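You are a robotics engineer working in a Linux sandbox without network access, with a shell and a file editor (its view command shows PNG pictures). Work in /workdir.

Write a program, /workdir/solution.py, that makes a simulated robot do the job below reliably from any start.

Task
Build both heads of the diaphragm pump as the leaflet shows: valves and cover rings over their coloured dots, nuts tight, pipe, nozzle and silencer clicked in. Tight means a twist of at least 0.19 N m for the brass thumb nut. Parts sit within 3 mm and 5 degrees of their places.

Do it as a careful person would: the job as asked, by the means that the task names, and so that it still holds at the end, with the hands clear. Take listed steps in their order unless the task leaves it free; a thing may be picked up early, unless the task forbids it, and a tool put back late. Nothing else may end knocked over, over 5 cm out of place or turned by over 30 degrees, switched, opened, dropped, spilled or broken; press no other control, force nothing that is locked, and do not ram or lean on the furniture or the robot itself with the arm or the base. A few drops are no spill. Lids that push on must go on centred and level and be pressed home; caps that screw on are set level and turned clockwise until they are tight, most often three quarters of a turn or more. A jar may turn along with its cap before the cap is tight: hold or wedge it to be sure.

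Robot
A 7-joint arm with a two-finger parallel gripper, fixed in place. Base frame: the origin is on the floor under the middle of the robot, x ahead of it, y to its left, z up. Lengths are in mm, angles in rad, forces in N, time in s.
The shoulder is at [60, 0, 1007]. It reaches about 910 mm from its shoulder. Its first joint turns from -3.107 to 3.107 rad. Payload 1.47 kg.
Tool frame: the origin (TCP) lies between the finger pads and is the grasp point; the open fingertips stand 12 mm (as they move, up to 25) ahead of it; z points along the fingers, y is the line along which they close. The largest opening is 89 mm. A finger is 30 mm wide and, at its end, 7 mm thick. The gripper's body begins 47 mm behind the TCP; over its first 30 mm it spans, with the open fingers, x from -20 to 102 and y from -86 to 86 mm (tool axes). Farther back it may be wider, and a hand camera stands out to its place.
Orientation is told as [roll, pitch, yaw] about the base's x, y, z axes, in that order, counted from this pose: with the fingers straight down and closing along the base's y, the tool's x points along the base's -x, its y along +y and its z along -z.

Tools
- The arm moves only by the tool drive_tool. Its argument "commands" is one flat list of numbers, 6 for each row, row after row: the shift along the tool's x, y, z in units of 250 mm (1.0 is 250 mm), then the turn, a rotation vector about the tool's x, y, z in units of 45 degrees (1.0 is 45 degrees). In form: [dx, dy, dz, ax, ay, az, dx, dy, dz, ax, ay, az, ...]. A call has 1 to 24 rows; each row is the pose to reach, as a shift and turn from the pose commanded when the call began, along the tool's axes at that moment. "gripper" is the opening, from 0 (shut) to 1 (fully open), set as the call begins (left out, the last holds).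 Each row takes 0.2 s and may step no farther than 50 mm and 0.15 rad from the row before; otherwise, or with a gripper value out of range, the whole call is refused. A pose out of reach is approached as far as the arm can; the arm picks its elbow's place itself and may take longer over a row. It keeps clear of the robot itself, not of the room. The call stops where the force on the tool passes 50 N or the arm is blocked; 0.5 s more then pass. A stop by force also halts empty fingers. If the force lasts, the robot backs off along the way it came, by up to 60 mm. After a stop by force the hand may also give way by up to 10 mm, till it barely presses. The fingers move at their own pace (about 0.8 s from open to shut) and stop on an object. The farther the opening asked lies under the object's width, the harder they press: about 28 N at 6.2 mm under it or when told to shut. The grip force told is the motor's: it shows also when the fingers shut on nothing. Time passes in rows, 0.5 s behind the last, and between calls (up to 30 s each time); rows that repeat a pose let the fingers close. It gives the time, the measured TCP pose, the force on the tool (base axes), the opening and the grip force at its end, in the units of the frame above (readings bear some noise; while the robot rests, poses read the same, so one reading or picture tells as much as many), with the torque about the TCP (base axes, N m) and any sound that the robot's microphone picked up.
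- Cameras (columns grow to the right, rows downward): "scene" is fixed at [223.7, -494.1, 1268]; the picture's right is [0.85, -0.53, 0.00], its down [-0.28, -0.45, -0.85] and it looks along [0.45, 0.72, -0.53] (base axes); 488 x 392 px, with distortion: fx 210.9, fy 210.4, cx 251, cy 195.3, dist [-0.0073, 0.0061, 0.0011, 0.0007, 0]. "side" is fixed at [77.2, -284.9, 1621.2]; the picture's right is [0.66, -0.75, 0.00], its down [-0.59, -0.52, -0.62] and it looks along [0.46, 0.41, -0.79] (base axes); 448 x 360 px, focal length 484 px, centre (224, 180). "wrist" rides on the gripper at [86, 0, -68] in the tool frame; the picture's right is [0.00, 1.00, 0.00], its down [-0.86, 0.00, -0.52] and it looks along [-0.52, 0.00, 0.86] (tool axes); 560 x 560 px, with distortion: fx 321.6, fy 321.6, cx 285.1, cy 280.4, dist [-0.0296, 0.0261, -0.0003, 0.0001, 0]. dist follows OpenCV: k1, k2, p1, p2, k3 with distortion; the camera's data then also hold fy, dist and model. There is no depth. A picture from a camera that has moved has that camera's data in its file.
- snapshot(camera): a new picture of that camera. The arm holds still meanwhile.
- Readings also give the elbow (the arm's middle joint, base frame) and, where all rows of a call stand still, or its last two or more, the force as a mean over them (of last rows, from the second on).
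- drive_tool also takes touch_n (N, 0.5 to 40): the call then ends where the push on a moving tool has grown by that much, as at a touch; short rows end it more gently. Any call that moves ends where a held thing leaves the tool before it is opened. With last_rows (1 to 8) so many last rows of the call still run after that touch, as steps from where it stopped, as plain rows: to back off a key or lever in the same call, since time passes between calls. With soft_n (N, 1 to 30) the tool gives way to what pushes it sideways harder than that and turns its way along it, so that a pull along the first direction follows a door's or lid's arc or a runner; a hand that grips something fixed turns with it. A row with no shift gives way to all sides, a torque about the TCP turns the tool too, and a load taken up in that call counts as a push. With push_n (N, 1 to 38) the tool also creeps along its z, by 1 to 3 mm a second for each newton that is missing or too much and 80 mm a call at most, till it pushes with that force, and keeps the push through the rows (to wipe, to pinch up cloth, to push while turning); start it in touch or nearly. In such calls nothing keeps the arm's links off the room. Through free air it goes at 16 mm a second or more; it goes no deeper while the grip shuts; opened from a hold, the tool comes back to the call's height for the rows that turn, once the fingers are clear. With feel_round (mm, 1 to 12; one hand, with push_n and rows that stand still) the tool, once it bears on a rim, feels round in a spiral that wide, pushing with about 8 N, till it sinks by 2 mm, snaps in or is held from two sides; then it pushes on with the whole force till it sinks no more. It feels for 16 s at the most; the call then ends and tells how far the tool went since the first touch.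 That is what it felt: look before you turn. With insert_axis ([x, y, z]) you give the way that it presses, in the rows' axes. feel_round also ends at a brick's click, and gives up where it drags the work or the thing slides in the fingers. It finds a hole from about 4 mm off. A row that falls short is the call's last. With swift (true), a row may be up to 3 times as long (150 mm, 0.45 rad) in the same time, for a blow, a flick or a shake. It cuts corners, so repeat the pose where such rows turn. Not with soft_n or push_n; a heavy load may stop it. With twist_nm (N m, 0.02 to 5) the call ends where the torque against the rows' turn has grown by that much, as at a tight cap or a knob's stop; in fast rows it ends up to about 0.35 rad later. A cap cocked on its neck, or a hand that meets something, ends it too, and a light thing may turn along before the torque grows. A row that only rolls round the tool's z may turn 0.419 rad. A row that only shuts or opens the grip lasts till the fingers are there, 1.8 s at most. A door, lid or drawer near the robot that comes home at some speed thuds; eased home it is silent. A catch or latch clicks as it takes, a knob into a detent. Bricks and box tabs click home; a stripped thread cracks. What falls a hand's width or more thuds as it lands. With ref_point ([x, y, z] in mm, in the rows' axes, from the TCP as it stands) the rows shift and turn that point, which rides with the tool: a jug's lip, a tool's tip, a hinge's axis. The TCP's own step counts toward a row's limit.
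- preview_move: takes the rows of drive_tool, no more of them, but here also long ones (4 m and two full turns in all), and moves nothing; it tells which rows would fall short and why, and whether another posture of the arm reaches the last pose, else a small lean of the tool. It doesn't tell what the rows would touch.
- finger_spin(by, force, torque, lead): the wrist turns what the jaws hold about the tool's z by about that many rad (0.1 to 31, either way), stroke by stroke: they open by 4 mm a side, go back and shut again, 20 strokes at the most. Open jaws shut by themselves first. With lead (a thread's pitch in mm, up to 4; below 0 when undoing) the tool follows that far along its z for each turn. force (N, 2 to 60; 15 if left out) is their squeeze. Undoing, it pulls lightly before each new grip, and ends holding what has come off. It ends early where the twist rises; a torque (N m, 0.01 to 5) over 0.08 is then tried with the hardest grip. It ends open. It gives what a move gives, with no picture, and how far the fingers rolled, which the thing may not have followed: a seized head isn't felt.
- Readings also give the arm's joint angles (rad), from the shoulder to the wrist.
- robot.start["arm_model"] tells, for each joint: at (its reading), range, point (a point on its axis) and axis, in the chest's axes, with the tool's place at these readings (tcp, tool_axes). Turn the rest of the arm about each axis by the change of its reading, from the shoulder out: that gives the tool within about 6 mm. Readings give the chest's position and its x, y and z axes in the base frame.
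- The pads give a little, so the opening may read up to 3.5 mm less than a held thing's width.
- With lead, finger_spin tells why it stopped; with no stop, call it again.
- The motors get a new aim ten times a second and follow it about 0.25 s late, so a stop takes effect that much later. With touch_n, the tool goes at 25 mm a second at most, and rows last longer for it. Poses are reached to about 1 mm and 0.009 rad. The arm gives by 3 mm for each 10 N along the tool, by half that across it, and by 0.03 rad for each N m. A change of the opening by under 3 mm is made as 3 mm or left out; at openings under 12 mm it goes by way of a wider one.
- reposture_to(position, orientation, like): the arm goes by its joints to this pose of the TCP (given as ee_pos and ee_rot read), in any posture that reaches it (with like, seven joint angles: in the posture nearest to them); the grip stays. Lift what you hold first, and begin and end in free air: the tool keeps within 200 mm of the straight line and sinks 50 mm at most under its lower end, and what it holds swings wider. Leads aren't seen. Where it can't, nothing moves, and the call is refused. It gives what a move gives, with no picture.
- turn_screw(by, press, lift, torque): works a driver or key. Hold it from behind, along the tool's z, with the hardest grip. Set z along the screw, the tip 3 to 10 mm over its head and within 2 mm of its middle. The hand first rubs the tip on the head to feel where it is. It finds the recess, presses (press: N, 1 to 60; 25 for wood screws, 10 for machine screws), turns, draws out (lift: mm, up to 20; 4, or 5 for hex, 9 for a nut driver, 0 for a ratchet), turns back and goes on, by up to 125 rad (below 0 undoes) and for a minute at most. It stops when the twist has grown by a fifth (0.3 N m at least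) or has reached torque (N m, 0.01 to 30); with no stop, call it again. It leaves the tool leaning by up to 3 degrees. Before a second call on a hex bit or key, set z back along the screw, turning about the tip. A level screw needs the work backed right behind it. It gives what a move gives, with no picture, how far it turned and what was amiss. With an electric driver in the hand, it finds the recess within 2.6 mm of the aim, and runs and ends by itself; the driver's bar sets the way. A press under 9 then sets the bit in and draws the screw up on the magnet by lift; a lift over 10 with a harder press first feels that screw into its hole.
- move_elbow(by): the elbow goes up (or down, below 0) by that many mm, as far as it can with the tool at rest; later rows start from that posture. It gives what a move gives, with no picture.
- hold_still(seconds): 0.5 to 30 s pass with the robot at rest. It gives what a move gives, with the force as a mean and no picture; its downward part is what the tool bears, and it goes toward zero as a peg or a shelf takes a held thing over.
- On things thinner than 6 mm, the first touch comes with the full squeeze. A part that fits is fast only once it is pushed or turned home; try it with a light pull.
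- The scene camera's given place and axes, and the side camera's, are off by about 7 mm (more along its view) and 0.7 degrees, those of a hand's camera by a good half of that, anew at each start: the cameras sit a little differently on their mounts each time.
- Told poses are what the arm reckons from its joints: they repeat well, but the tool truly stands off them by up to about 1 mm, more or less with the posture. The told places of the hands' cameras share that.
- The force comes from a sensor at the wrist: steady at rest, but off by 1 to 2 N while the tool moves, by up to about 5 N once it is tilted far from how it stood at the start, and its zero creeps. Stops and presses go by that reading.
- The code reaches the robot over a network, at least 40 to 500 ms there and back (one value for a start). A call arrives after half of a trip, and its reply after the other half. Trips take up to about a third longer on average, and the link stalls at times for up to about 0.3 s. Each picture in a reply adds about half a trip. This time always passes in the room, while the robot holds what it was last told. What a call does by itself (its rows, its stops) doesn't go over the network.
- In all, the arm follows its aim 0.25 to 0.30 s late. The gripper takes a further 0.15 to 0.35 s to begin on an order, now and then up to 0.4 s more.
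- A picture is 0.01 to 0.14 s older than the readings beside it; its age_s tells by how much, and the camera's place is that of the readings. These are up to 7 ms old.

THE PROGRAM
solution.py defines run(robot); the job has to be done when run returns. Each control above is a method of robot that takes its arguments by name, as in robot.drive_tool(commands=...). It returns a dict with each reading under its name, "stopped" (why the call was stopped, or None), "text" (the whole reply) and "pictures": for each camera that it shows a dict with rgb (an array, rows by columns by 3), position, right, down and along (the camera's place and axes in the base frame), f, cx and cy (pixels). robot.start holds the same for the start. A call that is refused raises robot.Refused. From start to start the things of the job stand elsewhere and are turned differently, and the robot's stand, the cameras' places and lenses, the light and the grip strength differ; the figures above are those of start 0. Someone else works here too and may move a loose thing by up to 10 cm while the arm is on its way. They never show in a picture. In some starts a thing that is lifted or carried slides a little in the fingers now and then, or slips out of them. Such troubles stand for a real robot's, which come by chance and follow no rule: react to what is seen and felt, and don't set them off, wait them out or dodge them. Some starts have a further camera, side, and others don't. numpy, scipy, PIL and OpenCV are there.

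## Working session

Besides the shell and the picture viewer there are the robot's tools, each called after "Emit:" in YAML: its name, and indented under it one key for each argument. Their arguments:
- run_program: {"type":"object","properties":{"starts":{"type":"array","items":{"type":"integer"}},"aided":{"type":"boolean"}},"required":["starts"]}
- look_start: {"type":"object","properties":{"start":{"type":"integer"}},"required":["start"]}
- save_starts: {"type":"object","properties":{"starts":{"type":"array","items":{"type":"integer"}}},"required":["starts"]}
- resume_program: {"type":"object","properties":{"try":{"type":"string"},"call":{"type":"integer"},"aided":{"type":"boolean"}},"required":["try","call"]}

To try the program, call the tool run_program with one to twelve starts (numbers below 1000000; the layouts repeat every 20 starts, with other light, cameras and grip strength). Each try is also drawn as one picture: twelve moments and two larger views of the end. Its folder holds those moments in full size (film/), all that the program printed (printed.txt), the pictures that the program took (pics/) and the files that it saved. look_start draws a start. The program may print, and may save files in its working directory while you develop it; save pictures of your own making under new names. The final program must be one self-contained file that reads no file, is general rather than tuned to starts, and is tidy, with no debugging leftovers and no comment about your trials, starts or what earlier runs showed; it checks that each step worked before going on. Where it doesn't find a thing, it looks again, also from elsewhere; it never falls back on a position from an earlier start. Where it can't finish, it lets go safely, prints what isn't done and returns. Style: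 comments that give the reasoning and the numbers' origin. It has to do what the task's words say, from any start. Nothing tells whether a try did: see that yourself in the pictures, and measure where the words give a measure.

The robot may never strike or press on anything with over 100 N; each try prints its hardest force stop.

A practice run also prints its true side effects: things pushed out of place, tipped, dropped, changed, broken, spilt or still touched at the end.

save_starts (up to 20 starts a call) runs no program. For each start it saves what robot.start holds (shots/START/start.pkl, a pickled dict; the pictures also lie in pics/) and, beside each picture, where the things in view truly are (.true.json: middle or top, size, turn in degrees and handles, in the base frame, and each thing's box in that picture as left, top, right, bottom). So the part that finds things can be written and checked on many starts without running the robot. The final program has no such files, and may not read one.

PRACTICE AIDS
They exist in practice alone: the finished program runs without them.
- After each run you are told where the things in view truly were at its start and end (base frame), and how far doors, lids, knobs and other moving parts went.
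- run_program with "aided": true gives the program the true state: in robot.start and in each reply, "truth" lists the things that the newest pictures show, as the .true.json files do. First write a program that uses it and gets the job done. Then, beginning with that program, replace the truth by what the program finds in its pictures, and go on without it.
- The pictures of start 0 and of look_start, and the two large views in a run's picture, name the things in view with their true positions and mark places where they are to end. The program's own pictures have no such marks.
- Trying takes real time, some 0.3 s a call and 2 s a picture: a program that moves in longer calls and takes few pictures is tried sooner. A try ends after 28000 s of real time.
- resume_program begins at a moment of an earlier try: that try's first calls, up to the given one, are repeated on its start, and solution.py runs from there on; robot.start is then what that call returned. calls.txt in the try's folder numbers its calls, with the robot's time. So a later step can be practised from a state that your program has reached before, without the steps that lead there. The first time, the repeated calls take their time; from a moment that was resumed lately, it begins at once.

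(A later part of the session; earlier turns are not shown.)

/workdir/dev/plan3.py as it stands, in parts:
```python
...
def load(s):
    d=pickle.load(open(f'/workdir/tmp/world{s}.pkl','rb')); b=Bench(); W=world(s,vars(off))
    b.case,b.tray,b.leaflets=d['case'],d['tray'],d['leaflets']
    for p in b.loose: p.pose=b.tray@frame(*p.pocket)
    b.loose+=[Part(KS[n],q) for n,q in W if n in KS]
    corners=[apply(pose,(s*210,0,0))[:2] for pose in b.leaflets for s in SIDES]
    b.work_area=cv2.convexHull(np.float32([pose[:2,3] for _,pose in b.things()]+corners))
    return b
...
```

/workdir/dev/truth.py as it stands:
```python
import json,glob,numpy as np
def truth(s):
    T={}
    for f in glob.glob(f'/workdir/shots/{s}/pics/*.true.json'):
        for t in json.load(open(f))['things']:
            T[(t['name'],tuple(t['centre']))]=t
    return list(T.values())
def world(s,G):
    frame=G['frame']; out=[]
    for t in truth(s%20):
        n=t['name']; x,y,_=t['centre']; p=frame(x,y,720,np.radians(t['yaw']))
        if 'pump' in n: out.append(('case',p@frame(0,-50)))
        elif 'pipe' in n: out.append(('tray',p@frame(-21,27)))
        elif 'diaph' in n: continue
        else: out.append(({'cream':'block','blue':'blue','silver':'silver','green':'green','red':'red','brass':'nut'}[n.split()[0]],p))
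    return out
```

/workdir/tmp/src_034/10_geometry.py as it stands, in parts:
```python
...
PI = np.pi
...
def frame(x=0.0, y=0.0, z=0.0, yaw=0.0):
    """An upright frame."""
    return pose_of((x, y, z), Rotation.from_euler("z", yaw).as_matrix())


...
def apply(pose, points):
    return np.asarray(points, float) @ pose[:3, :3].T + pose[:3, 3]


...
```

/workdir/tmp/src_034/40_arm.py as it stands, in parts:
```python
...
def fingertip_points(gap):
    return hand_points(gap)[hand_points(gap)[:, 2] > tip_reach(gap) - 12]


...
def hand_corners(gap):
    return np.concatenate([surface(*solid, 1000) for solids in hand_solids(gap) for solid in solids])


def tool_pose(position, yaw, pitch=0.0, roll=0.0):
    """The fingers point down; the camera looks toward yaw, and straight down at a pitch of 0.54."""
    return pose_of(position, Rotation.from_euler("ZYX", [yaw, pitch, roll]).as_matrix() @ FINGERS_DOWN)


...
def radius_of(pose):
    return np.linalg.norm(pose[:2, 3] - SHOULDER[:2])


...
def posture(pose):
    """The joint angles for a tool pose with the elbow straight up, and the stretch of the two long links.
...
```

View /workdir/tmp/ends035b.png

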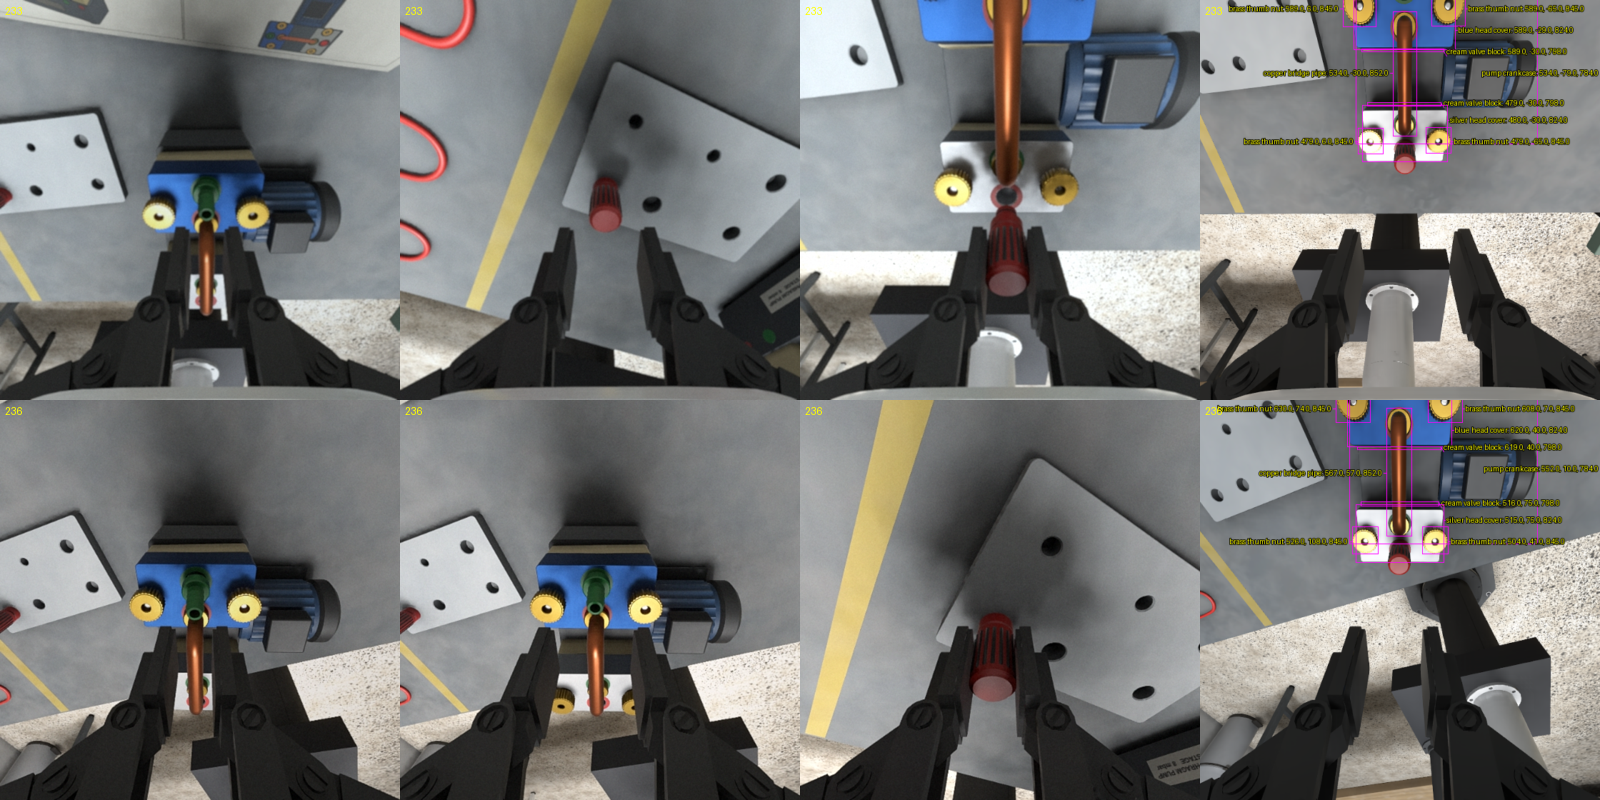

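```bash
cd /workdir; cat dev/plan3.py | head -50; cat dev/plan4.py | head -50; cat dev/x_drag.py; cat dev/build.sh; ls shots/0 shots/0/*; python3 - <<'E'
import sys; sys.path.insert(0,'/workdir/dev')
import pickle
d=pickle.load(open('/workdir/shots/15/start.pkl','rb'))
print(d.keys()); import pprint; pprint.pprint(d['arm_model'])
E
```

```text
import sys,time; sys.path.insert(0,'/workdir/dev')
import off
from off import *
from truth import world
KS={'block':BLOCK,'blue':BLUE_COVER,'silver':SILVER_COVER,'green':GREEN_VALVE,'red':RED_VALVE,'nut':NUT}
def load(s):
    d=pickle.load(open(f'/workdir/tmp/world{s}.pkl','rb')); b=Bench(); W=world(s,vars(off))
    b.case,b.tray,b.leaflets=d['case'],d['tray'],d['leaflets']
    for p in b.loose: p.pose=b.tray@frame(*p.pocket)
    b.loose+=[Part(KS[n],q) for n,q in W if n in KS]
    corners=[apply(pose,(s*210,0,0))[:2] for pose in b.leaflets for s in SIDES]
    b.work_area=cv2.convexHull(np.float32([pose[:2,3] for _,pose in b.things()]+corners))
    return b
def step(b,out):
    part,plan=None if b.fitted else b.crowded_part(),None
    if part is None: part,plan=b.choose()
    if plan:
        out.append(f'{part.kind.name[:2]}{plan.cost:.0f}'); b.take(part); b.fitted.append(plan.sites[1].seat); return part
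    for p in [part]+b.neighbours(part):
        plan=b.plan_aside(p)
        if plan: break
    else:
        t0=time.time(); push=b.plan_drag(part)
        if not push: out.append('STUCK '+part.kind.name); return False
        d=(push[1]-push[0])[:2,3]; out.append(f'PUSH{np.linalg.norm(d):.0f} {np.degrees(tool_angles(push[0])[1:]).round()} {time.time()-t0:.0f}s')
        b.leave(part,frame(*(0.9*d))@part.pose); return True
    g,start,end=plan; l=np.degrees(lean_of(end))
    out.append(f'<{p.kind.name[:2]} {np.degrees(lean_of(start)):.0f}>{l:.0f} p{np.degrees(tool_angles(start@g.tool)[1]):.0f}>')
    # what the part does when let go
    t={11:0,69:31}.get(round(l),90 if round(l)==101 and not p.kind.below else None)
    if t is not None: end=frame(*apply(end,p.kind.middle)[:2],b.z,np.arctan2(end[0,2],-end[1,2]))@resting(p.kind,tilted(np.radians(t)))
    b.leave(p,end); return True
if __name__=='__main__':
  for s in map(int,sys.argv[1:]):
    t0=time.time(); b=load(s); out=[]; snaps={}
    while b.open_seats() and len(out)<30:
        snaps.setdefault(len(b.fitted),([(p.kind.name,p.pose,p.pocket) for p in b.loose],[sum(b.steps,[]).index(x) for x in b.fitted]))
        if not step(b,out): break
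    print(s,' '.join(out),round(time.time()-t0),flush=True)
    pickle.dump(snaps,open(f'/workdir/tmp/states{s}.pkl','wb'))
import sys,time; sys.path.insert(0,'/workdir/dev')
from plan3 import *
K={k.name:k for k in (GREEN_VALVE,RED_VALVE,NUT,BLOCK,BLUE_COVER,SILVER_COVER,PIPE,NOZZLE,SILENCER,DIAPHRAGM)}
LIES={DIAPHRAGM:[(31,0),(180,0)],BLOCK:[(180,0),(0,90),(90,0)],BLUE_COVER:[(180,0),(0,90)],SILVER_COVER:[(180,0),(0,90)],GREEN_VALVE:[(90,0),(180,0)],RED_VALVE:[(90,0),(180,0)],NUT:[(180,0),(67,0),(90,0)],PIPE:[(100.3,0)],NOZZLE:[(90,0),(100,0)],SILENCER:[(90,0)]}
def case(s,n,seed):
    rng=np.random.default_rng(seed); b=load(s); parts,fit=pickle.load(open(f'/workdir/tmp/states{s}.pkl','rb'))[n]
    b.loose=[Part(K[k],p,q) for k,p,q in parts]; b.fitted=[sum(b.steps,[])[i] for i in fit]
    seat=b.open_seats()[0]; part=next(p for p in b.loose if p.kind is seat.kind); k=part.kind
    a,c=part.pose[:2,3],(b.case@seat.pose)[:2,3]; b.take(part); lie=LIES[k][rng.integers(len(LIES[k]))]
    for _ in range(500):
        xy=a+(c-a)*rng.random()+rng.normal(size=2)*15
        pose=frame(*xy,b.z,rng.random()*7)@resting(k,tilted(*np.radians(lie)))
        room=clearance(apply(pose,k.shape.skin),b.things(),60)
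        if room>0.5: break
    b.leave(part,pose); return b,part,lie,room
if __name__=='__main__':
  t00=time.time()
  for seed in range(int(sys.argv[1]),10000):
    if time.time()-t00>float(sys.argv[2]): break
    rng=np.random.default_rng(seed+999); s=int(rng.integers(20)); n=int(rng.integers(17))
    if not os.path.exists(f'/workdir/tmp/states{s}.pkl'): continue
    t0=time.time(); b,part,lie,room=case(s,n,seed); out=[]; r=radius_of(part.pose)
    while len(out)<6 and step(b,out) is True: pass
    print(s,n,seed,part.kind.name,lie,f'room {room:.0f} r {r:.0f}:',' '.join(out),round(time.time()-t0),flush=True)


def truth_of(robot, name):
    t = robot.snapshot(camera="wrist")
    return [(x.get('name'), x.get('middle'), x.get('turn', x.get('turned'))) for x in t.get('truth', []) if name in str(x.get('name'))]


def drag(arm, robot, name, top, yaw, pitch, way, depth):
    tool = tool_pose((0, 0, 0), yaw, pitch)
    tips = apply(tool, fingertip_points(0))
    lowest = np.r_[tips[tips[:, 2] < tips[:, 2].min() + 1.5, :2].mean(axis=0), tips[:, 2].min()]
    start = frame(*(np.array(top) - lowest)) @ tool
    arm.go(within_reach(at_height(arm.aim, 930)), 25)
    arm.set_gap(0)
    arm.glide(within_reach(at_height(start, 930)))
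    arm.go(raised(start, 20), 15, touch_n=6)
    arm.look()
    print(name, 'before', truth_of(robot, name))
    free = arm.force
    arm.move(raised(start, -5), 1, touch_n=LIGHT_TOUCH)
    print(' touched', arm.position - start[:3, 3], arm.force - free)
    arm.shift((0, 0, -depth))
    print(' pressed', arm.position - start[:3, 3], arm.force - free)
    for _ in range(4):
        s = arm.move(frame(*np.array(way) / 4) @ arm.aim, 2, touch_n=15)
        print('  moved', arm.position - start[:3, 3], arm.force - free, s)
    arm.go(raised(arm.aim, 25), 5)
    print(name, 'after', truth_of(robot, name))


def run(robot):
    robot = Recorder(robot)
    arm = Arm(robot)
    drag(arm, robot, 'silver', (777, 292, 748), bearing((777, 292)) + PI + 0.5, 0.55, (36, -36, 0), 2)
    drag(arm, robot, 'nut', (408, 346, 735), bearing((408, 346)) + PI, 0.0, (0, -40, 0), 1)
    drag(arm, robot, 'nut', (292, 485, 735), bearing((292, 485)) + PI, 0.5, (40, 0, 0), 1)
#!/bin/bash
# usage: build.sh [extra.py]   (dev build)   |  build.sh final
cd /workdir
if [ "$1" = final ]; then cat src/*.py | grep -v '#DEV$' > solution.py
else cat dev/devhead.py src/*.py $1 > solution.py; fi
python3 -c "import ast;ast.parse(open('solution.py').read())"
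shots/0/start.pkl

shots/0:
pics
start.pkl

shots/0/pics:
000_scene.json
000_scene.png
000_scene.true.json
000_side.json
000_side.png
000_side.true.json
000_wrist.json
000_wrist.png
000_wrist.true.json
dict_keys(['stopped', 'text', 'clock', 'ee_pos', 'ee_rot', 'contact_force', 'ft_torque', 'finger_gap', 'grasp_force', 'joint angles', 'elbow', 'chest position', 'chest axes', 'pictures', 'arm_model'])
{'at': [0.64246, 0.02182, 0.04014, 1.79507, -0.00052, 1.32453, -2.45987],
 'axis': [[0.0, 0.0, 1.0],
          [-0.5992, 0.8006, 0.0],
          [0.0175, 0.0131, 0.9998],
          [-0.6308, 0.776, 0.0009],
          [0.7524, 0.6119, -0.2437],
          [-0.6309, 0.7759, 0.0003],
          [-0.0001, 0.0003, -1.0]],
 'point': [[60.0, 0.0, 0.0],
           [60.0, 0.0, 0.0],
           [65.1, 3.8, 292.9],
           [105.9, 37.0, 291.8],
           [378.3, 258.4, 283.5],
           [378.3, 258.4, 283.5],
           [437.2, 306.4, 186.5]],
 'range': [[-3.05433, 3.05433],
           [-2.02458, 2.05949],
           [-3.05433, 3.05433],
           [-0.05236, 3.15905],
           [-3.05433, 3.05433],
           [-1.65806, 3.10669],
           [-3.05433, 3.05433]],
 'slides': [False, False, False, False, False, False, False],
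 'tcp': [437.2, 306.4, 36.7],
 'tool_axes': [[-1.0, -0.001, 0.0001],
               [-0.0011, 1.0, 0.0003],
               [-0.0001, 0.0003, -1.0]]}
```

```bash
cd /workdir; nproc; cat > dev/far2.py <<'E'
import sys,time; sys.path.insert(0,'/workdir/dev')
from plan3 import *
for s in range(20):
    b=load(s)
    rs=sorted([(round(radius_of(p.pose)),p.kind.name[:7]) for p in b.loose],reverse=True)
    print(s,rs[:4],rs[-1],'case',round(radius_of(b.case)))
E
python3 dev/far2.py; cat dev/off.py; cat dev/state.py dev/mkx.py dev/x_state.py; cat src/20_kit.py | sed -n 1,200p
```

```text
2
0 [(819, 'thumb n'), (707, 'green v'), (695, 'diaphra'), (689, 'thumb n')] (319, 'thumb n') case 481
1 [(642, 'thumb n'), (568, 'thumb n'), (541, 'blue co'), (533, 'diaphra')] (227, 'red val') case 424
2 [(618, 'blue co'), (599, 'diaphra'), (572, 'diaphra'), (552, 'nozzle')] (255, 'green v') case 430
3 [(767, 'red val'), (653, 'thumb n'), (618, 'diaphra'), (615, 'green v')] (341, 'valve b') case 450
4 [(726, 'red val'), (624, 'thumb n'), (568, 'diaphra'), (535, 'diaphra')] (237, 'thumb n') case 394
5 [(737, 'thumb n'), (702, 'diaphra'), (667, 'diaphra'), (657, 'silence')] (367, 'valve b') case 493
6 [(643, 'blue co'), (639, 'diaphra'), (608, 'diaphra'), (607, 'silver ')] (350, 'green v') case 557
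7 [(764, 'red val'), (721, 'diaphra'), (681, 'silence'), (680, 'diaphra')] (331, 'green v') case 493
8 [(619, 'blue co'), (594, 'diaphra'), (579, 'red val'), (575, 'green v')] (309, 'valve b') case 374
9 [(631, 'thumb n'), (553, 'diaphra'), (543, 'thumb n'), (514, 'diaphra')] (214, 'valve b') case 444
10 [(641, 'blue co'), (614, 'thumb n'), (607, 'thumb n'), (595, 'red val')] (300, 'green v') case 445
11 [(697, 'red val'), (667, 'thumb n'), (641, 'diaphra'), (619, 'diaphra')] (402, 'green v') case 595
12 [(803, 'thumb n'), (764, 'green v'), (680, 'diaphra'), (644, 'green v')] (367, 'valve b') case 569
13 [(685, 'green v'), (615, 'blue co'), (589, 'diaphra'), (582, 'silver ')] (324, 'red val') case 475
14 [(662, 'blue co'), (562, 'silver '), (558, 'diaphra'), (538, 'diaphra')] (258, 'green v') case 509
15 [(776, 'thumb n'), (708, 'red val'), (691, 'blue co'), (625, 'diaphra')] (304, 'green v') case 487
16 [(836, 'thumb n'), (784, 'thumb n'), (690, 'diaphra'), (688, 'valve b')] (391, 'red val') case 510
17 [(637, 'thumb n'), (606, 'diaphra'), (606, 'blue co'), (595, 'diaphra')] (324, 'thumb n') case 500
18 [(798, 'silver '), (758, 'thumb n'), (735, 'blue co'), (693, 'diaphra')] (451, 'red val') case 639
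19 [(611, 'blue co'), (605, 'diaphra'), (592, 'red val'), (579, 'diaphra')] (333, 'red val') case 500
import glob,pickle,sys,os,cv2,numpy as np
np.set_printoptions(precision=2,suppress=True,linewidth=200)
sys.path.insert(0,'/workdir/dev')
from mos import mosaic
def log(*a): pass
def extra(r): return ''
def overlay(*a,**k): pass
for _f in sorted(glob.glob('/workdir/src/*.py')): exec(compile(open(_f).read(),_f,'exec'))
def rundir(n): return glob.glob(f'/workdir/runs/{int(n):03d}_*')[0]
def loadrec(n):
    out=[]; f=open(rundir(n)+'/rec.pkl','rb')
    while True:
        try: out.append(pickle.load(f))
        except EOFError: return out
def picof(rec,i):
    p=dict(rec[i][2]['pictures']['wrist']); p['rgb']=cv2.imdecode(p['rgb'],1); return p
def viewof(rec,i,corr=np.eye(4)):
    j=i
    while 'finger_gap' not in rec[j][2]: j-=1
    return View(picof(rec,i),rec[j][2]['finger_gap'],corr)
def draw(view,items,k=3,box=None,size=None):
    im=cv2.resize(view.rgb.astype('uint8')[:,:,::-1],None,fx=k,fy=k,interpolation=cv2.INTER_CUBIC)
    for it in items:
        for u in view.edges_of(*it)[1]: cv2.circle(im,tuple(int(a) for a in (u+.5)*k),1,(255,0,255),-1)
    if box: x,y,w=[int(k*b) for b in box]; im=im[max(y,0):y+w,max(x,0):x+w]
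    return cv2.resize(im,(size,size),interpolation=cv2.INTER_AREA) if size else im
D=np.array([1,1,1,57.3,57.3,57.3])
def loadrun(d):
    out=[]; f=open(glob.glob('/workdir/runs/'+d)[0]+'/rec.pkl','rb')
    while True:
        try: out.append(pickle.load(f))
        except EOFError: return out
def survey_views(s):
    rec=loadrun((f'0[01][09]_start{s}' if s<40 else f'015_start{s}')); return [viewof(rec,i) for i,r in enumerate(rec) if r[0]=='snapshot']
# usage: state.py rundir call  -> dev/x_state.py: a harness that resumes with the state the run had at that call
import sys,os,pickle,base64,glob,cv2,zlib,numpy as np
run=glob.glob('/workdir/runs/'+sys.argv[1])[0]; N=int(sys.argv[2])
os.makedirs(f'/workdir/tmp/rp{N}',exist_ok=True); os.chdir(f'/workdir/tmp/rp{N}')
rec=[]; f=open(run+'/rec.pkl','rb')
while len(rec)<=N: rec.append(pickle.load(f))
class Done(BaseException): pass
class Fake:
    class Refused(Exception): pass
    def __init__(s): s.i=0; s.start=rec[0][2]
    def __getattr__(s,n):
        def f(**kw):
            if s.i>=N: raise Done()
            s.i+=1; assert rec[s.i][0]==n,(s.i,n,rec[s.i][0])
            o=dict(rec[s.i][2]); o['pictures']={c:{**p,'rgb':cv2.imdecode(p['rgb'],1)} for c,p in o['pictures'].items()}
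            return o
        return f
G={}; exec(open(run+'/solution.py').read(),G); G['overlay']=lambda *a,**k:None
b=G['Builder'](Fake())
try: b.build()
except Done: pass
B=b.bench; seats=sum(B.steps,[])
st=dict(z=B.z,case=B.case,tray=B.tray,leaflets=B.leaflets,work_area=B.work_area,fitted=[seats.index(s) for s in B.fitted],
  loose=[(p.kind.name,p.pose,p.pocket) for p in B.loose],lost=[(p.kind.name,p.pose,p.pocket) for p in B.lost],correction=b.arm.correction)
pickle.dump(st,open(f'/workdir/tmp/state_{os.path.basename(run)}_{N}.pkl','wb')); print(len(st['fitted']),[x[0] for x in st['loose']],[x[0] for x in st['lost']])
import sys,base64,pickle,glob
sts={}
for f in glob.glob('/workdir/tmp/state_0*.pkl'):
    sts[f]=open(f,'rb').read()
f=glob.glob(f'/workdir/tmp/state_{sys.argv[1]}.pkl')[0]
open('/workdir/dev/x_state.py','w').write(f'''

def run(robot):
    import base64
    st=_pk.loads(base64.b64decode({base64.b64encode(sts[f])!r}))
    robot=Recorder(robot); b=Builder(robot); B=b.bench; seats=sum(B.steps,[]); K={{s.kind.name:s.kind for s in seats}}
    B.z,B.case,B.tray,B.leaflets,B.work_area=[st[k] for k in ('z','case','tray','leaflets','work_area')]
    B.fitted=[seats[i] for i in st['fitted']]; B.is_measured=True; b.arm.correction=st['correction']
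    B.loose=[Part(K[k],p,q) for k,p,q in st['loose']]; B.lost=[Part(K[k],p,q) for k,p,q in st['lost']]
    B.first_views,B.first_things=b.survey_views(),B.things()
    n=len(B.fitted)+{int(sys.argv[2])}; old=B.open_seats
    B.open_seats=lambda: old() if len(B.fitted)<n else []
    first=[1]; s0=b.survey
    b.survey=lambda: first.pop() if first else s0()
    b.build()
''')


def run(robot):
    import base64
    st=_pk.loads(base64.b64decode(b'gASVYAcAAAAAAAB9lCiMAXqUjBZudW1weS5fY29yZS5tdWx0aWFycmF5lIwGc2NhbGFylJOUjAVudW1weZSMBWR0eXBllJOUjAJmOJSJiIeUUpQoSwOMATyUTk5OSv////9K/////0sAdJRiQwhr422hBoSGQJSGlFKUjARjYXNllGgCjAxfcmVjb25zdHJ1Y3SUk5RoBYwHbmRhcnJheZSTlEsAhZRDAWKUh5RSlChLAUsESwSGlGgKiUOA38d7VEDmyj+1T5UNEEnvv7O6UelWALC+Lx8bs2Omg0CdX5UNEEnvPwWje1RA5so/14t1d3CwmD7Fl8WoYRI5QLkmozvFX4W+/1P5Ee3wsL6a7f/////vP2vjbaEGhIZAAAAAAAAAAAAAAAAAAAAAAAAAAAAAAAAAAAAAAAAA8D+UdJRijAR0cmF5lGgSaBRLAIWUaBaHlFKUKEsBSwRLBIaUaAqJQ4A4SCJayULTv//0+vw2hO4/DdVtZMbXkb46auxuLjWDQE72+vw2hO6/s0ciWslC07+MqyX5NltyPoGzdneRkXBAS/t269bKT75f53HCkWWSPqv+/////+8/1H9ioQaEhkAAAAAAAAAAAAAAAAAAAAAAAAAAAAAAAAAAAAAAAADwP5R0lGKMCGxlYWZsZXRzlF2UaBJoFEsAhZRoFoeUUpQoSwFLBEsEhpRoColDgNwoMtBbGLi/I04dt9vj3j/bNujnE93rvxLaPh8e8IdAcCtRHaLb77/svJxa9Fynvx0hoyb4ErU/YivLN/S9UECDHJtt1qZjPjN12ITi/Os/9QH1vh4H3z8ZDG6hBoSGQAAAAAAAAAAAAAAAAAAAAAAAAAAAAAAAAAAAAAAAAPA/lHSUYmGMCXdvcmtfYXJlYZRoEmgUSwCFlGgWh5RSlChLAUsJSwFLAoeUaAeMAmY0lImIh5RSlChLA2gLTk5OSv////9K/////0sAdJRiiUNIO4xIRNHcmEMWITBE0B/MQ3JTB0R519VDkkj4Q4HN1EPcVcdDZeeXQ2ObyEMH9QjDAuHeQx//csNX5BtEcbpXw+PLOkQCpw7DlHSUYowGZml0dGVklF2UKEsBSwBLAksDSwVLB0sGSwRLCUsISwxLC0sNZYwFbG9vc2WUXZQojAZub3p6bGWUaBJoFEsAhZRoFoeUUpQoSwFLBEsEhpRoColDgDhIIlrJQtO///T6/DaE7j8N1W1kxteRvuQU/lSGdYNATvb6/DaE7r+zRyJayULTv4yrJfk2W3I+vNwqnXaxaEBL+3br1spPvl/nccKRZZI+q/7/////7z+whe2kBgyHQAAAAAAAAAAAAAAAAAAAAAAAAAAAAAAAAAAAAAAAAPA/lHSUYmgSaBRLAIWUaBaHlFKUKEsBSwOFlGgKiUMYAAAAAAAAT0AAAAAAAAA8QAAAAAAAADFAlHSUYoeUjAhzaWxlbmNlcpRoEmgUSwCFlGgWh5RSlChLAUsESwSGlGgKiUOAOEgiWslC07//9Pr8NoTuPw3VbWTG15G+m63ckXf8gkBO9vr8NoTuv7NHIlrJQtO/jKsl+TZbcj5fjXHwlsV0QEv7duvWyk++X+dxwpFlkj6r/v/////vPxBF/J0GDIdAAAAAAAAAAAAAAAAAAAAAAAAAAAAAAAAAAAAAAAAA8D+UdJRiaBJoFEsAhZRoFoeUUpQoSwFLA4WUaAqJQxgAAAAAAABPwAAAAAAAADvAAAAAAAAAMUCUdJRih5SMBHBpcGWUaBJoFEsAhZRoFoeUUpQoSwFLBEsEhpRoColDgDhIIlrJQtO///T6/DaE7j8N1W1kxteRvu2J1aiiNIJATvb6/DaE7r+zRyJayULTv4yrJfk2W3I+47zdDFCmb0BL+3br1spPvl/nccKRZZI+q/7/////7z/VWFedBgyHQAAAAAAAAAAAAAAAAAAAAAA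AAAAAAAAAAAAAAAAAAPA/lHSUYmgSaBRLAIWUaBaHlFKUKEsBSwOFlGgKiUMYAAAAAAAANUAAAAAAAAA7wAAAAAAAADFAlHSUYoeUjAl0aHVtYiBudXSUaBJoFEsAhZRoFoeUUpQoSwFLBEsEhpRoColDgAAAAAAAAPA/Vca7vLFjLr1UzcfiLgQjvh0o71iHEYlAr0Q3puBjLj0AAAAAAADwP0CXxHJHvAM+ACi4JJobc0AKzcfiLgQjPsSbxHJHvAO+AAAAAAAA8D+B1m2hBoSGQAAAAAAAAAAAAAAAAAAAAAAAAAAAAAAAAAAAAAAAAPA/lHSUYk6HlGWMBGxvc3SUXZSMCmNvcnJlY3Rpb26UaBJoFEsAhZRoFoeUUpQoSwFLBEsEhpRoColDgOxqI6mP/+8/B3pdrXyBcD8Ssdi1dYaDv2aXPkywSAZAkDbUL164cL9J6kgTz//vP96MX/K9bna/wHev6XrJlr/iNOu2xXqDPw4nwhc+l3Y/9/h1PIH/7z9+Z70B/PMEQAAAAAAAAAAAAAAAAAAAAAAAAAAAAAAAAAAAAAAAAPA/lHSUYnUu'))
    robot=Recorder(robot); b=Builder(robot); B=b.bench; seats=sum(B.steps,[]); K={s.kind.name:s.kind for s in seats}
    B.z,B.case,B.tray,B.leaflets,B.work_area=[st[k] for k in ('z','case','tray','leaflets','work_area')]
    B.fitted=[seats[i] for i in st['fitted']]; B.is_measured=True; b.arm.correction=st['correction']
    B.loose=[Part(K[k],p,q) for k,p,q in st['loose']]; B.lost=[Part(K[k],p,q) for k,p,q in st['lost']]
    B.first_views,B.first_things=b.survey_views(),B.things()
    n=len(B.fitted)+1; old=B.open_seats
    B.open_seats=lambda: old() if len(B.fitted)<n else []
    first=[1]; s0=b.survey
    b.survey=lambda: first.pop() if first else s0()
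    b.build()


# ---------------------------------------------------------------------------
# The kit. Sizes were measured by fitting these shapes to close pictures.
# ---------------------------------------------------------------------------

BENCH_Z = 720.0                 # first guess; the calibration measures it
DECK = 66.2                     # the crankcase's top face over the bench
STUD_TOP = 128.0
HEAD_X, STUD_Y, PORT_X = 55.0, 35.5, 14.0
BLOCK_H, COVER_H, TRAY_H = 24.0, 28.0, 17.0
SIDES = (-1, 1)

# The crankcase's frame: origin on the bench under the middle of the deck,
# x to the right as one faces the name plate, y toward the motor.
CASE = Shape(
    rectangle(88, 46, DECK, 9)
    + [edge for s in SIDES for radius in (5, 11) for edge in ring(s * HEAD_X, 0, DECK, radius)]
    + [edge for s in SIDES for t in SIDES
       for edge in tube((s * HEAD_X, t * STUD_Y, DECK + 4), (s * HEAD_X, t * STUD_Y, STUD_TOP - 2), 2.8, 3)],
    box((-88, -46, 0), (88, 46, DECK)) + box((-37, 46, 0), (37, 146, 78)) + box((-22, 66, 70), (22, 116, 97))
    + [solid for s in SIDES for t in SIDES for solid in post(s * HEAD_X, t * STUD_Y, DECK, STUD_TOP, 2.8)])
CASE_PATCHES = (patch(0, 0, 88, 46, (90, 90, 93)) + patch(0, 84, 34, 38, (52, 68, 90))
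                + patch(0, 133, 30, 11, (55, 55, 57)) + patch(0, 90, 18, 18, (68, 72, 78))
                + spot(-HEAD_X, 0, 11, (120, 120, 120)) + spot(HEAD_X, 0, 11, (120, 120, 120)))

TRAY = Shape(rectangle(90, 56, TRAY_H, 6), box((-90, -56, 0), (90, 56, TRAY_H)))
TRAY_PATCHES = patch(0, 0, 90, 56, (122, 123, 123))

# The leaflet is only an obstacle: an A3 sheet that leans back at 61 degrees.
# Its pattern is its pale lower margin, with bare bench in front and at both ends.
LEAFLET = Shape([edge for a, b in (((-210, 0), (210, 0)), ((-210, 0), (-210, 297)), ((210, 0), (210, 297)))
                 for edge in line((*a, 0), (*b, 0), spacing=8)], box((-210, 0, -150), (210, 297, 0)))
LEAFLET_LEAN = twist([0, 0, 0, np.radians(61), 0, 0])
LEAFLET_PATTERN = Pattern(patch(0, 0, 290, 16, (100, 100, 100)) + patch(0, 8, 210, 8, (150, 147, 138)),
                          height=5, cell=5, period=2 * PI, border=0)


class Kind:
    """A sort of part. Its origin is the middle of the face that it rests on when fitted.

    patches are its colours when upright, pattern its looks on the bench, and
    period the turn after which it looks the same (0 if it is round).
    An upright part is gripped across its width, with the fingertips at one of
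    the heights tips. A fallen one is gripped at one of the holds: a point, the
    axis along which the fingers close (0 for x, 2 for z) and the width there.
    rests are the tilts about x at which it can be let go so that it stays
    upright, on its side and upside down. marks are points that look red (1)
    or green (-1). A reversible part is the same at both ends.
    """

    def __init__(self, name, shape, patches, pattern, period, width, tips, holds, rests, marks=(), is_reversible=False):
        self.name, self.shape, self.patches, self.pattern, self.period = name, shape, patches, pattern, period
        self.width, self.tips, self.holds, self.rests, self.marks = width, tips, holds, rests, marks
        low, high = shape.skin.min(axis=0), shape.skin.max(axis=0)
        self.below = max(-low[2], 0)            # how far a stem reaches under the origin
        self.middle = (low + high) / 2
        self.radius = np.linalg.norm(shape.skin - self.middle, axis=1).max()
        self.flip = frame(*self.middle) @ tilted(PI) @ frame(*-self.middle)
        self.is_plate, self.is_reversible = width > 50, is_reversible


# Let go at a slight tilt, a stubby part settles by itself; the valve would topple only at 0.6.
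STUBBY_RESTS = ((0, 0.2), (PI / 2, PI / 2 + 0.2), (PI,))


def plate(name, height, rings, patches, period, marks=()):
    """rings are the round edges of its ports and hollows, as (x, z, radius)."""
    corners = [(s * 24, t * 40) for s in SIDES for t in SIDES]
    shape = Shape(rectangle(28, 44, height, 4) + rectangle(28, 44, 0, 4)
                  + [edge for corner in corners for edge in tube((*corner, 3), (*corner, height - 3), 4, 2.5)]
                  + [edge for s in SIDES for z in (0, height) for edge in ring(0, s * STUD_Y, z, 3.5)]
                  + [edge for x, z, radius in rings for edge in ring(x, 0, z, radius)],
                  box((-28, -44, 0), (28, 44, height)))
    holds = ([((0, y, height / 2), 0, 56) for y in (0, -30, 30)]
             + [((x, y, height / 2), 2, height) for x in (-16, 16) for y in (0, -30, 30)])
    return Kind(name, shape, patches, Pattern(patches, height, 3, period), period, 56, (5, 11, height - 8), holds,
                ((0,), (PI / 2,), (PI,)), marks)


def ports(colour):
    return spot(-PORT_X, 0, 7.5, colour) + spot(PORT_X, 0, 7.5, colour)


def cover(name, colour):
    """Its green ring is on -x, its red ring on +x."""
    patches = (patch(0, 0, 28, 44, colour) + spot(-PORT_X, 0, 12, (80, 135, 100))
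               + spot(PORT_X, 0, 12, (165, 90, 95)) + ports(0.7 * np.array(colour)))
    rings = [(s * PORT_X, z, radius) for s in SIDES for z, radius in ((COVER_H, 8), (COVER_H, 12), (0, 8))]
    marks = [(ring(s * PORT_X, 0, COVER_H, 10)[0][0], s) for s in SIDES]
    return plate(name, COVER_H, rings, patches, 2 * PI, marks)


def valve(name, colour):
    """Its shiny top may look white, and the yellow tape may lie under it: only red and green count."""
    rings = [(10 + s * z, radius) for s in SIDES for z, radius in ((10, 3.55), (10, 6.25), (9.1, 7), (0.75, 7))]
    shape = lathe([(0, 0.9, 6.25), (0.9, 19.1, 7), (19.1, 20, 6.25)], rings)
    patches = spot(0, 0, 7.5, colour)
    holds = [((0, 0, z), 0, 14) for z in (10, 5, 14.5, 17)] + [((0, 0, 10), 2, 20)]
    return Kind(name, shape, patches, Pattern(patches, 14, 2, 0, (0.15, 1.3, 0.2)), 0, 14, (12, 14), holds,
                STUBBY_RESTS[:2], [(ring(0, 0, 17, 5.5)[0][0], np.sign(colour[0] - colour[1]))], True)


def diaphragm():
    """Let go at a tilt of up to 1.4, it drops onto its rim and stem."""
    shape = lathe([(-12, 0, 4), (0, 2, 23), (2, 10.6, 13), (10.6, 11.6, 12.2)],
                  [(-12, 4), (0, 23.1), (2, 23.1), (10.6, 13.1), (11.6, 12.2)])
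    black = spot(0, 0, 23, (55, 54, 54))
    return Kind("diaphragm", shape, black + spot(0, 0, 13, (134, 131, 126)), Pattern(black, 10, 3, 0), 0, 26, (3.5,),
                [((0, 0, 7), 0, 26), ((0, 0, 1), 0, 46)], ((0,), (1.2, 1.3), (PI,)))


def nut():
    shape = lathe([(0, 5, 10), (5, 14.9, 12.3)], [(14.9, 3.3), (14.9, 12), (5, 12.3), (0, 10), (0, 3.3)])
    patches = spot(0, 0, 12.5, (152, 125, 67)) + spot(0, 0, 3.5, (90, 75, 45))
    holds = [((0, 0, z), 0, 24.6) for z in (10, 7, 13)] + [((0, 0, 7.5), 2, 15)]
    return Kind("thumb nut", shape, patches, Pattern(patches, 13, 2, 0, (0.5, 1, 1)), 0, 24.6, (4, 7), holds,
                STUBBY_RESTS)


# The pipe, the nozzle and the silencer have the same push-in stem and collar.
# The pipe's collars are chamfered.
STEM_RINGS = [(-12.6, 6.5), (-6.5, 7)]
PLUG = lathe([(-12.6, 0, 7), (0, 8.3, 10)], STEM_RINGS + [(0, 10), (8.3, 10)])
PIPE_PLUG = lathe([(-12.6, 0, 7), (0, 7.2, 10), (7.2, 8.3, 9)], STEM_RINGS + [(0.5, 10), (7.2, 10), (8, 9.15)])


def pipe():
    """It lies on its collars and its bar, at a tilt of 1.75."""
    shape = Shape(tube((-26, 0, 34.4), (26, 0, 34.4), 5.9), box((-44, -4.2, 30.2), (44, 4.2, 38.6)))
    for s in SIDES:
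        leg = Shape(tube((0, 0, 10), (0, 0, 20), 5.9), post(0, 0, 8.3, 34, 5.9))
        shape = shape.joined(PIPE_PLUG.joined(leg, np.zeros(3)), np.array([s * 41, 0, 0]))
    copper = (125, 85, 55)
    lying = patch(0, 20, 47, 6, copper) + patch(-41, -3, 7, 23, copper) + patch(41, -3, 7, 23, copper)
    holds = [((s * 41, 0, 6.5), 0, 20) for s in SIDES] + [((0, 0, 34.4), 2, 11.8)]
    return Kind("pipe", shape, patch(0, 0, 47, 7, copper), Pattern(lying, 10, 3, 2 * PI, (0.15, 1, 1)), PI, 11.8,
                (23.5,), holds, ((0,), (1.75,)))


def nozzle():
    """It lies on its collar and its tip, at a tilt of 1.75."""
    shape = PLUG.joined(lathe([(8.3, 33.5, 5.5)], [(33.5, 3.1)]), np.zeros(3))
    green = (44, 77, 49)
    holds = [((0, 0, 6.5), 0, 20), ((0, 0, 16), 0, 12), ((0, 0, 26), 0, 12), ((0, 0, 10.5), 2, 46)]
    return Kind("nozzle", shape, spot(0, 0, 10, green), Pattern(patch(0, 0, 22, 7, green), 10, 2, PI, (0.15, 1.3, 0.2)),
                0, 12, (10.5,), holds, ((0,), (1.75,)))


def silencer():
    shape = PLUG.joined(lathe([(9, 42.5, 10.8)], [(42.5, 10.6)]), np.zeros(3))
    holds = [((0, 0, z), 0, 21.6) for z in (15, 25, 35)] + [((0, 0, 15), 2, 55)]
    return Kind("silencer", shape, spot(0, 0, 11, (66, 36, 36)),
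                Pattern(patch(0, 0, 26, 10, (110, 55, 55)), 14, 3, PI, (0.15, 1.3, 0.2)),
                0, 22, (20,), holds, ((0,), (PI / 2,), (PI,)))


BLOCK = plate("valve block", BLOCK_H, [(-PORT_X, BLOCK_H, 7.3), (PORT_X, BLOCK_H, 7.3), (0, 0, 24)],
              patch(0, 0, 28, 44, (180, 169, 144)) + ports((113, 105, 88)), PI)
GREEN_VALVE, RED_VALVE = valve("green valve", (70, 118, 80)), valve("red valve", (140, 75, 72))
BLUE_COVER, SILVER_COVER = cover("blue cover", (46, 78, 129)), cover("silver cover", (148, 147, 146))
DIAPHRAGM, NUT, PIPE, NOZZLE, SILENCER = diaphragm(), nut(), pipe(), nozzle(), silencer()
PLUGS = (PIPE, NOZZLE, SILENCER)

# The tray's pockets hold these parts upright by their stems.
POCKETS = [(DIAPHRAGM, -62, 28), (DIAPHRAGM, 2, 28), (NOZZLE, 62, 28), (SILENCER, -62, -27), (PIPE, 21, -27)]


class Seat:
    """Where a part belongs, in the crankcase's frame.

    entry is how far over its seat the part first meets its stud or hole, and
    rest how far over it stands till it is screwed or pressed home. guides are
    the fitted parts that have its hole (none: the crankcase has it).
    """

    def __init__(self, kind, x, y, z, entry, guides=(), rest=0.0):
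        self.kind, self.entry, self.guides, self.rest = kind, entry, guides, rest
        self.offset, self.pose = np.array([x, y, z], float), frame(x, y, z)


def leaflet_steps():
    """The leaflet's steps in order; the seats within a step may be filled in any order.

    The dots on the crankcase read green, red, green, red from the left.
    """
    block_top = DECK + BLOCK_H
    cover_top = block_top + COVER_H
    diaphragms = [Seat(DIAPHRAGM, s * HEAD_X, 0, DECK, DIAPHRAGM.below) for s in SIDES]
    blocks = [Seat(BLOCK, s * HEAD_X, 0, DECK, STUD_TOP - DECK) for s in SIDES]
    valves = [Seat(kind, block.offset[0] + x, 0, block_top - 9.5, 9.5, [block])
              for block in blocks for kind, x in ((GREEN_VALVE, -PORT_X), (RED_VALVE, PORT_X))]
    covers = [Seat(kind, s * HEAD_X, 0, block_top, STUD_TOP - block_top)
              for s, kind in zip(SIDES, (BLUE_COVER, SILVER_COVER))]
    nuts = [Seat(NUT, s * HEAD_X, t * STUD_Y, cover_top, STUD_TOP - cover_top, rest=5.5)
            for s in SIDES for t in SIDES]
    pipe = [Seat(PIPE, 0, 0, cover_top, PIPE.below, covers, rest=2)]
    ends = [Seat(kind, s * (HEAD_X + PORT_X), 0, cover_top, kind.below, [under], rest)
            for s, kind, under, rest in zip(SIDES, (NOZZLE, SILENCER), covers, (7, 3))]
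    return [diaphragms, blocks, valves, covers, nuts, pipe, ends]
```

```bash
cd /workdir; cat > dev/far3.py <<'E'
import sys,time; sys.path.insert(0,'/workdir/dev')
from plan3 import *
for back in (0,1):
  for lean in np.arange(0.3,1.25,0.05):
    out=[]
    for lim in (641,646):
        best=None
        for r in np.arange(780,910,1.0):
            tool=tool_pose((0,0,0),PI*back,lean*(1 if back else -1),0); tips=apply(tool,fingertip_points(0))
            tool=frame(*np.array([60+r,0,733])-tips[tips[:,2]<tips[:,2].min()+1.5].mean(axis=0))@tool
            j,s=posture(tool)
            if s<=lim: best=(r,j.round(2),round(apply(tool,hand_corners(0))[:,2].min()-720,1))
        out.append(best)
    print(back,round(lean,2),out)
E
python3 dev/far3.py
```

```text
0 0.3 [(np.float64(780.0), array([ 0.  ,  1.27,  0.  ,  0.73, -0.  ,  0.84, -3.14]), np.float64(12.3)), (np.float64(785.0), array([ 0.  ,  1.33,  0.  ,  0.62, -0.  ,  0.9 , -3.14]), np.float64(12.3))]
0 0.35 [(np.float64(789.0), array([ 0.  ,  1.28,  0.  ,  0.73, -0.  ,  0.78, -3.14]), np.float64(13.0)), (np.float64(794.0), array([ 0.  ,  1.34,  0.  ,  0.62, -0.  ,  0.84, -3.14]), np.float64(13.0))]
0 0.4 [(np.float64(800.0), array([0.  , 1.29, 0.  , 0.73, 0.  , 0.72, 3.14]), np.float64(13.0)), (np.float64(805.0), array([0.  , 1.35, 0.  , 0.62, 0.  , 0.77, 3.14]), np.float64(13.0))]
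0 0.45 [(np.float64(811.0), array([0.  , 1.31, 0.  , 0.72, 0.  , 0.66, 3.14]), np.float64(13.0)), (np.float64(816.0), array([0.  , 1.37, 0.  , 0.6 , 0.  , 0.72, 3.14]), np.float64(13.0))]
0 0.5 [(np.float64(821.0), array([-0.  ,  1.33,  0.  ,  0.71,  0.  ,  0.6 ,  3.14]), np.float64(13.0)), (np.float64(826.0), array([-0.  ,  1.39,  0.  ,  0.59,  0.  ,  0.66,  3.14]), np.float64(13.0))]
0 0.55 [(np.float64(830.0), array([0.  , 1.34, 0.  , 0.72, 0.  , 0.54, 3.14]), np.float64(13.0)), (np.float64(835.0), array([0.  , 1.4 , 0.  , 0.6 , 0.  , 0.59, 3.14]), np.float64(13.0))]
0 0.6 [(np.float64(838.0), array([-0.  ,  1.35,  0.  ,  0.73,  0.  ,  0.47,  3.14]), np.float64(13.0)), (np.float64(843.0), array([-0.  ,  1.41,  0.  ,  0.61,  0.  ,  0.52,  3.14]), np.float64(13.0))]
0 0.65 [(np.float64(846.0), array([0.  , 1.37, 0.  , 0.72, 0.  , 0.4 , 3.14]), np.float64(13.0)), (np.float64(851.0), array([0.  , 1.43, 0.  , 0.6 , 0.  , 0.46, 3.14]), np.float64(13.0))]
0 0.7 [(np.float64(853.0), array([0.  , 1.39, 0.  , 0.72, 0.  , 0.33, 3.14]), np.float64(13.0)), (np.float64(858.0), array([0.  , 1.45, 0.  , 0.6 , 0.  , 0.39, 3.14]), np.float64(13.0))]
0 0.75 [(np.float64(859.0), array([ 0.  ,  1.4 ,  0.  ,  0.72, -0.  ,  0.27, -3.14]), np.float64(11.4)), (np.float64(864.0), array([ 0.  ,  1.46,  0.  ,  0.61, -0.  ,  0.32, -3.14]), np.float64(11.4))]
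0 0.8 [(np.float64(864.0), array([0.  , 1.42, 0.  , 0.73, 0.  , 0.2 , 3.14]), np.float64(4.9)), (np.float64(869.0), array([0.  , 1.48, 0.  , 0.62, 0.  , 0.25, 3.14]), np.float64(4.9))]
0 0.85 [(np.float64(869.0), array([0.  , 1.44, 0.  , 0.72, 0.  , 0.13, 3.14]), np.float64(-1.4)), (np.float64(874.0), array([0.  , 1.51, 0.  , 0.6 , 0.  , 0.19, 3.14]), np.float64(-1.4))]
0 0.9 [(np.float64(872.0), array([0.  , 1.46, 0.  , 0.72, 0.  , 0.06, 3.14]), np.float64(-7.8)), (np.float64(877.0), array([0.  , 1.52, 0.  , 0.61, 0.  , 0.11, 3.14]), np.float64(-7.8))]
0 0.95 [(np.float64(875.0), array([ 0.  ,  1.49,  0.  ,  0.71, -3.14,  0.01,  3.14]), np.float64(-14.1)), (np.float64(880.0), array([ 0.  ,  1.55,  0.  ,  0.6 , -0.  ,  0.05,  3.14]), np.float64(-14.1))]
0 1.0 [(np.float64(876.0), array([ 0.  ,  1.5 ,  0.  ,  0.72, -3.14,  0.08,  3.14]), np.float64(-20.3)), (np.float64(881.0), array([ 0.  ,  1.56,  0.  ,  0.61, -3.14,  0.03,  3.14]), np.float64(-20.3))]
0 1.05 [(np.float64(875.0), array([0.  , 1.53, 0.  , 0.72, 3.14, 0.15, 3.14]), np.float64(-27.2)), (np.float64(880.0), array([0.  , 1.58, 0.  , 0.61, 3.14, 0.1 , 3.14]), np.float64(-27.2))]
0 1.1 [(np.float64(874.0), array([0.  , 1.54, 0.  , 0.73, 3.14, 0.23, 3.14]), np.float64(-33.2)), (np.float64(880.0), array([0.  , 1.62, 0.  , 0.59, 3.14, 0.16, 3.14]), np.float64(-33.2))]
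0 1.15 [(np.float64(873.0), array([0.  , 1.57, 0.  , 0.71, 3.14, 0.3 , 3.14]), np.float64(-39.1)), (np.float64(878.0), array([0.  , 1.63, 0.  , 0.6 , 3.14, 0.24, 3.14]), np.float64(-39.1))]
0 1.2 [(np.float64(870.0), array([-0.  ,  1.59,  0.  ,  0.72,  3.14,  0.37, -3.14]), np.float64(-44.8)), (np.float64(875.0), array([-0.  ,  1.65,  0.  ,  0.61,  3.14,  0.32, -3.14]), np.float64(-44.8))]
1 0.3 [(np.float64(780.0), array([ 0.  ,  1.27,  0.  ,  0.73, -0.  ,  0.84,  0.  ]), np.float64(12.3)), (np.float64(785.0), array([ 0.  ,  1.33,  0.  ,  0.62, -0.  ,  0.9 ,  0.  ]), np.float64(12.3))]
1 0.35 [(np.float64(789.0), array([ 0.  ,  1.28,  0.  ,  0.73, -0.  ,  0.78,  0.  ]), np.float64(13.0)), (np.float64(794.0), array([ 0.  ,  1.34,  0.  ,  0.62, -0.  ,  0.84,  0.  ]), np.float64(13.0))]
1 0.4 [(np.float64(800.0), array([ 0.  ,  1.29,  0.  ,  0.73, -0.  ,  0.72,  0.  ]), np.float64(13.0)), (np.float64(805.0), array([ 0.  ,  1.35,  0.  ,  0.62, -0.  ,  0.77,  0.  ]), np.float64(13.0))]
1 0.45 [(np.float64(811.0), array([ 0.  ,  1.31,  0.  ,  0.72, -0.  ,  0.66,  0.  ]), np.float64(13.0)), (np.float64(816.0), array([ 0.  ,  1.37,  0.  ,  0.6 , -0.  ,  0.72,  0.  ]), np.float64(13.0))]
1 0.5 [(np.float64(821.0), array([ 0.  ,  1.33,  0.  ,  0.71, -0.  ,  0.6 ,  0.  ]), np.float64(13.0)), (np.float64(826.0), array([ 0.  ,  1.39,  0.  ,  0.59, -0.  ,  0.66,  0.  ]), np.float64(13.0))]
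1 0.55 [(np.float64(830.0), array([ 0.  ,  1.34,  0.  ,  0.72, -0.  ,  0.54,  0.  ]), np.float64(13.0)), (np.float64(835.0), array([ 0.  ,  1.4 ,  0.  ,  0.6 , -0.  ,  0.59,  0.  ]), np.float64(13.0))]
1 0.6 [(np.float64(838.0), array([ 0.  ,  1.35,  0.  ,  0.73, -0.  ,  0.47,  0.  ]), np.float64(13.0)), (np.float64(843.0), array([ 0.  ,  1.41,  0.  ,  0.61, -0.  ,  0.52,  0.  ]), np.float64(13.0))]
1 0.65 [(np.float64(846.0), array([ 0.  ,  1.37,  0.  ,  0.72, -0.  ,  0.4 ,  0.  ]), np.float64(13.0)), (np.float64(851.0), array([ 0.  ,  1.43,  0.  ,  0.6 , -0.  ,  0.46,  0.  ]), np.float64(13.0))]
1 0.7 [(np.float64(853.0), array([ 0.  ,  1.39,  0.  ,  0.72, -0.  ,  0.33,  0.  ]), np.float64(13.0)), (np.float64(858.0), array([ 0.  ,  1.45,  0.  ,  0.6 , -0.  ,  0.39,  0.  ]), np.float64(13.0))]
1 0.75 [(np.float64(859.0), array([-0.  ,  1.4 ,  0.  ,  0.72, -0.  ,  0.27,  0.  ]), np.float64(13.0)), (np.float64(864.0), array([ 0.  ,  1.46,  0.  ,  0.61, -0.  ,  0.32,  0.  ]), np.float64(13.0))]
1 0.8 [(np.float64(864.0), array([-0.  ,  1.42,  0.  ,  0.73, -0.  ,  0.2 ,  0.  ]), np.float64(13.0)), (np.float64(869.0), array([-0.  ,  1.48,  0.  ,  0.62, -0.  ,  0.25,  0.  ]), np.float64(13.0))]
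1 0.85 [(np.float64(869.0), array([-0.  ,  1.44,  0.  ,  0.72, -0.  ,  0.13,  0.  ]), np.float64(13.0)), (np.float64(874.0), array([-0.  ,  1.51,  0.  ,  0.6 , -0.  ,  0.19,  0.  ]), np.float64(13.0))]
1 0.9 [(np.float64(872.0), array([ 0.  ,  1.46,  0.  ,  0.72, -0.  ,  0.06, -0.  ]), np.float64(13.0)), (np.float64(877.0), array([ 0.  ,  1.52,  0.  ,  0.61, -0.  ,  0.11,  0.  ]), np.float64(13.0))]
1 0.95 [(np.float64(875.0), array([ 0.  ,  1.49,  0.  ,  0.71, -3.14,  0.01, -0.  ]), np.float64(13.0)), (np.float64(880.0), array([ 0.  ,  1.55,  0.  ,  0.6 , -0.  ,  0.05, -0.  ]), np.float64(13.0))]
1 1.0 [(np.float64(876.0), array([ 0.  ,  1.5 ,  0.  ,  0.72, -3.14,  0.08, -0.  ]), np.float64(13.0)), (np.float64(881.0), array([ 0.  ,  1.56,  0.  ,  0.61, -3.14,  0.03, -0.  ]), np.float64(13.0))]
1 1.05 [(np.float64(875.0), array([ 0.  ,  1.53,  0.  ,  0.72, -3.14,  0.15,  0.  ]), np.float64(12.3)), (np.float64(880.0), array([ 0.  ,  1.58,  0.  ,  0.61, -3.14,  0.1 ,  0.  ]), np.float64(12.3))]
1 1.1 [(np.float64(874.0), array([-0.  ,  1.54,  0.  ,  0.73, -3.14,  0.23,  0.  ]), np.float64(12.3)), (np.float64(880.0), array([-0.  ,  1.62,  0.  ,  0.59, -3.14,  0.16,  0.  ]), np.float64(12.3))]
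1 1.15 [(np.float64(873.0), array([-0.  ,  1.57,  0.  ,  0.71,  3.14,  0.3 ,  0.  ]), np.float64(11.8)), (np.float64(878.0), array([-0.  ,  1.63,  0.  ,  0.6 ,  3.14,  0.24,  0.  ]), np.float64(11.8))]
1 1.2 [(np.float64(870.0), array([-0.  ,  1.59,  0.  ,  0.72,  3.14,  0.37,  0.  ]), np.float64(6.3)), (np.float64(875.0), array([-0.  ,  1.65,  0.  ,  0.61,  3.14,  0.32,  0.  ]), np.float64(6.3))]
```

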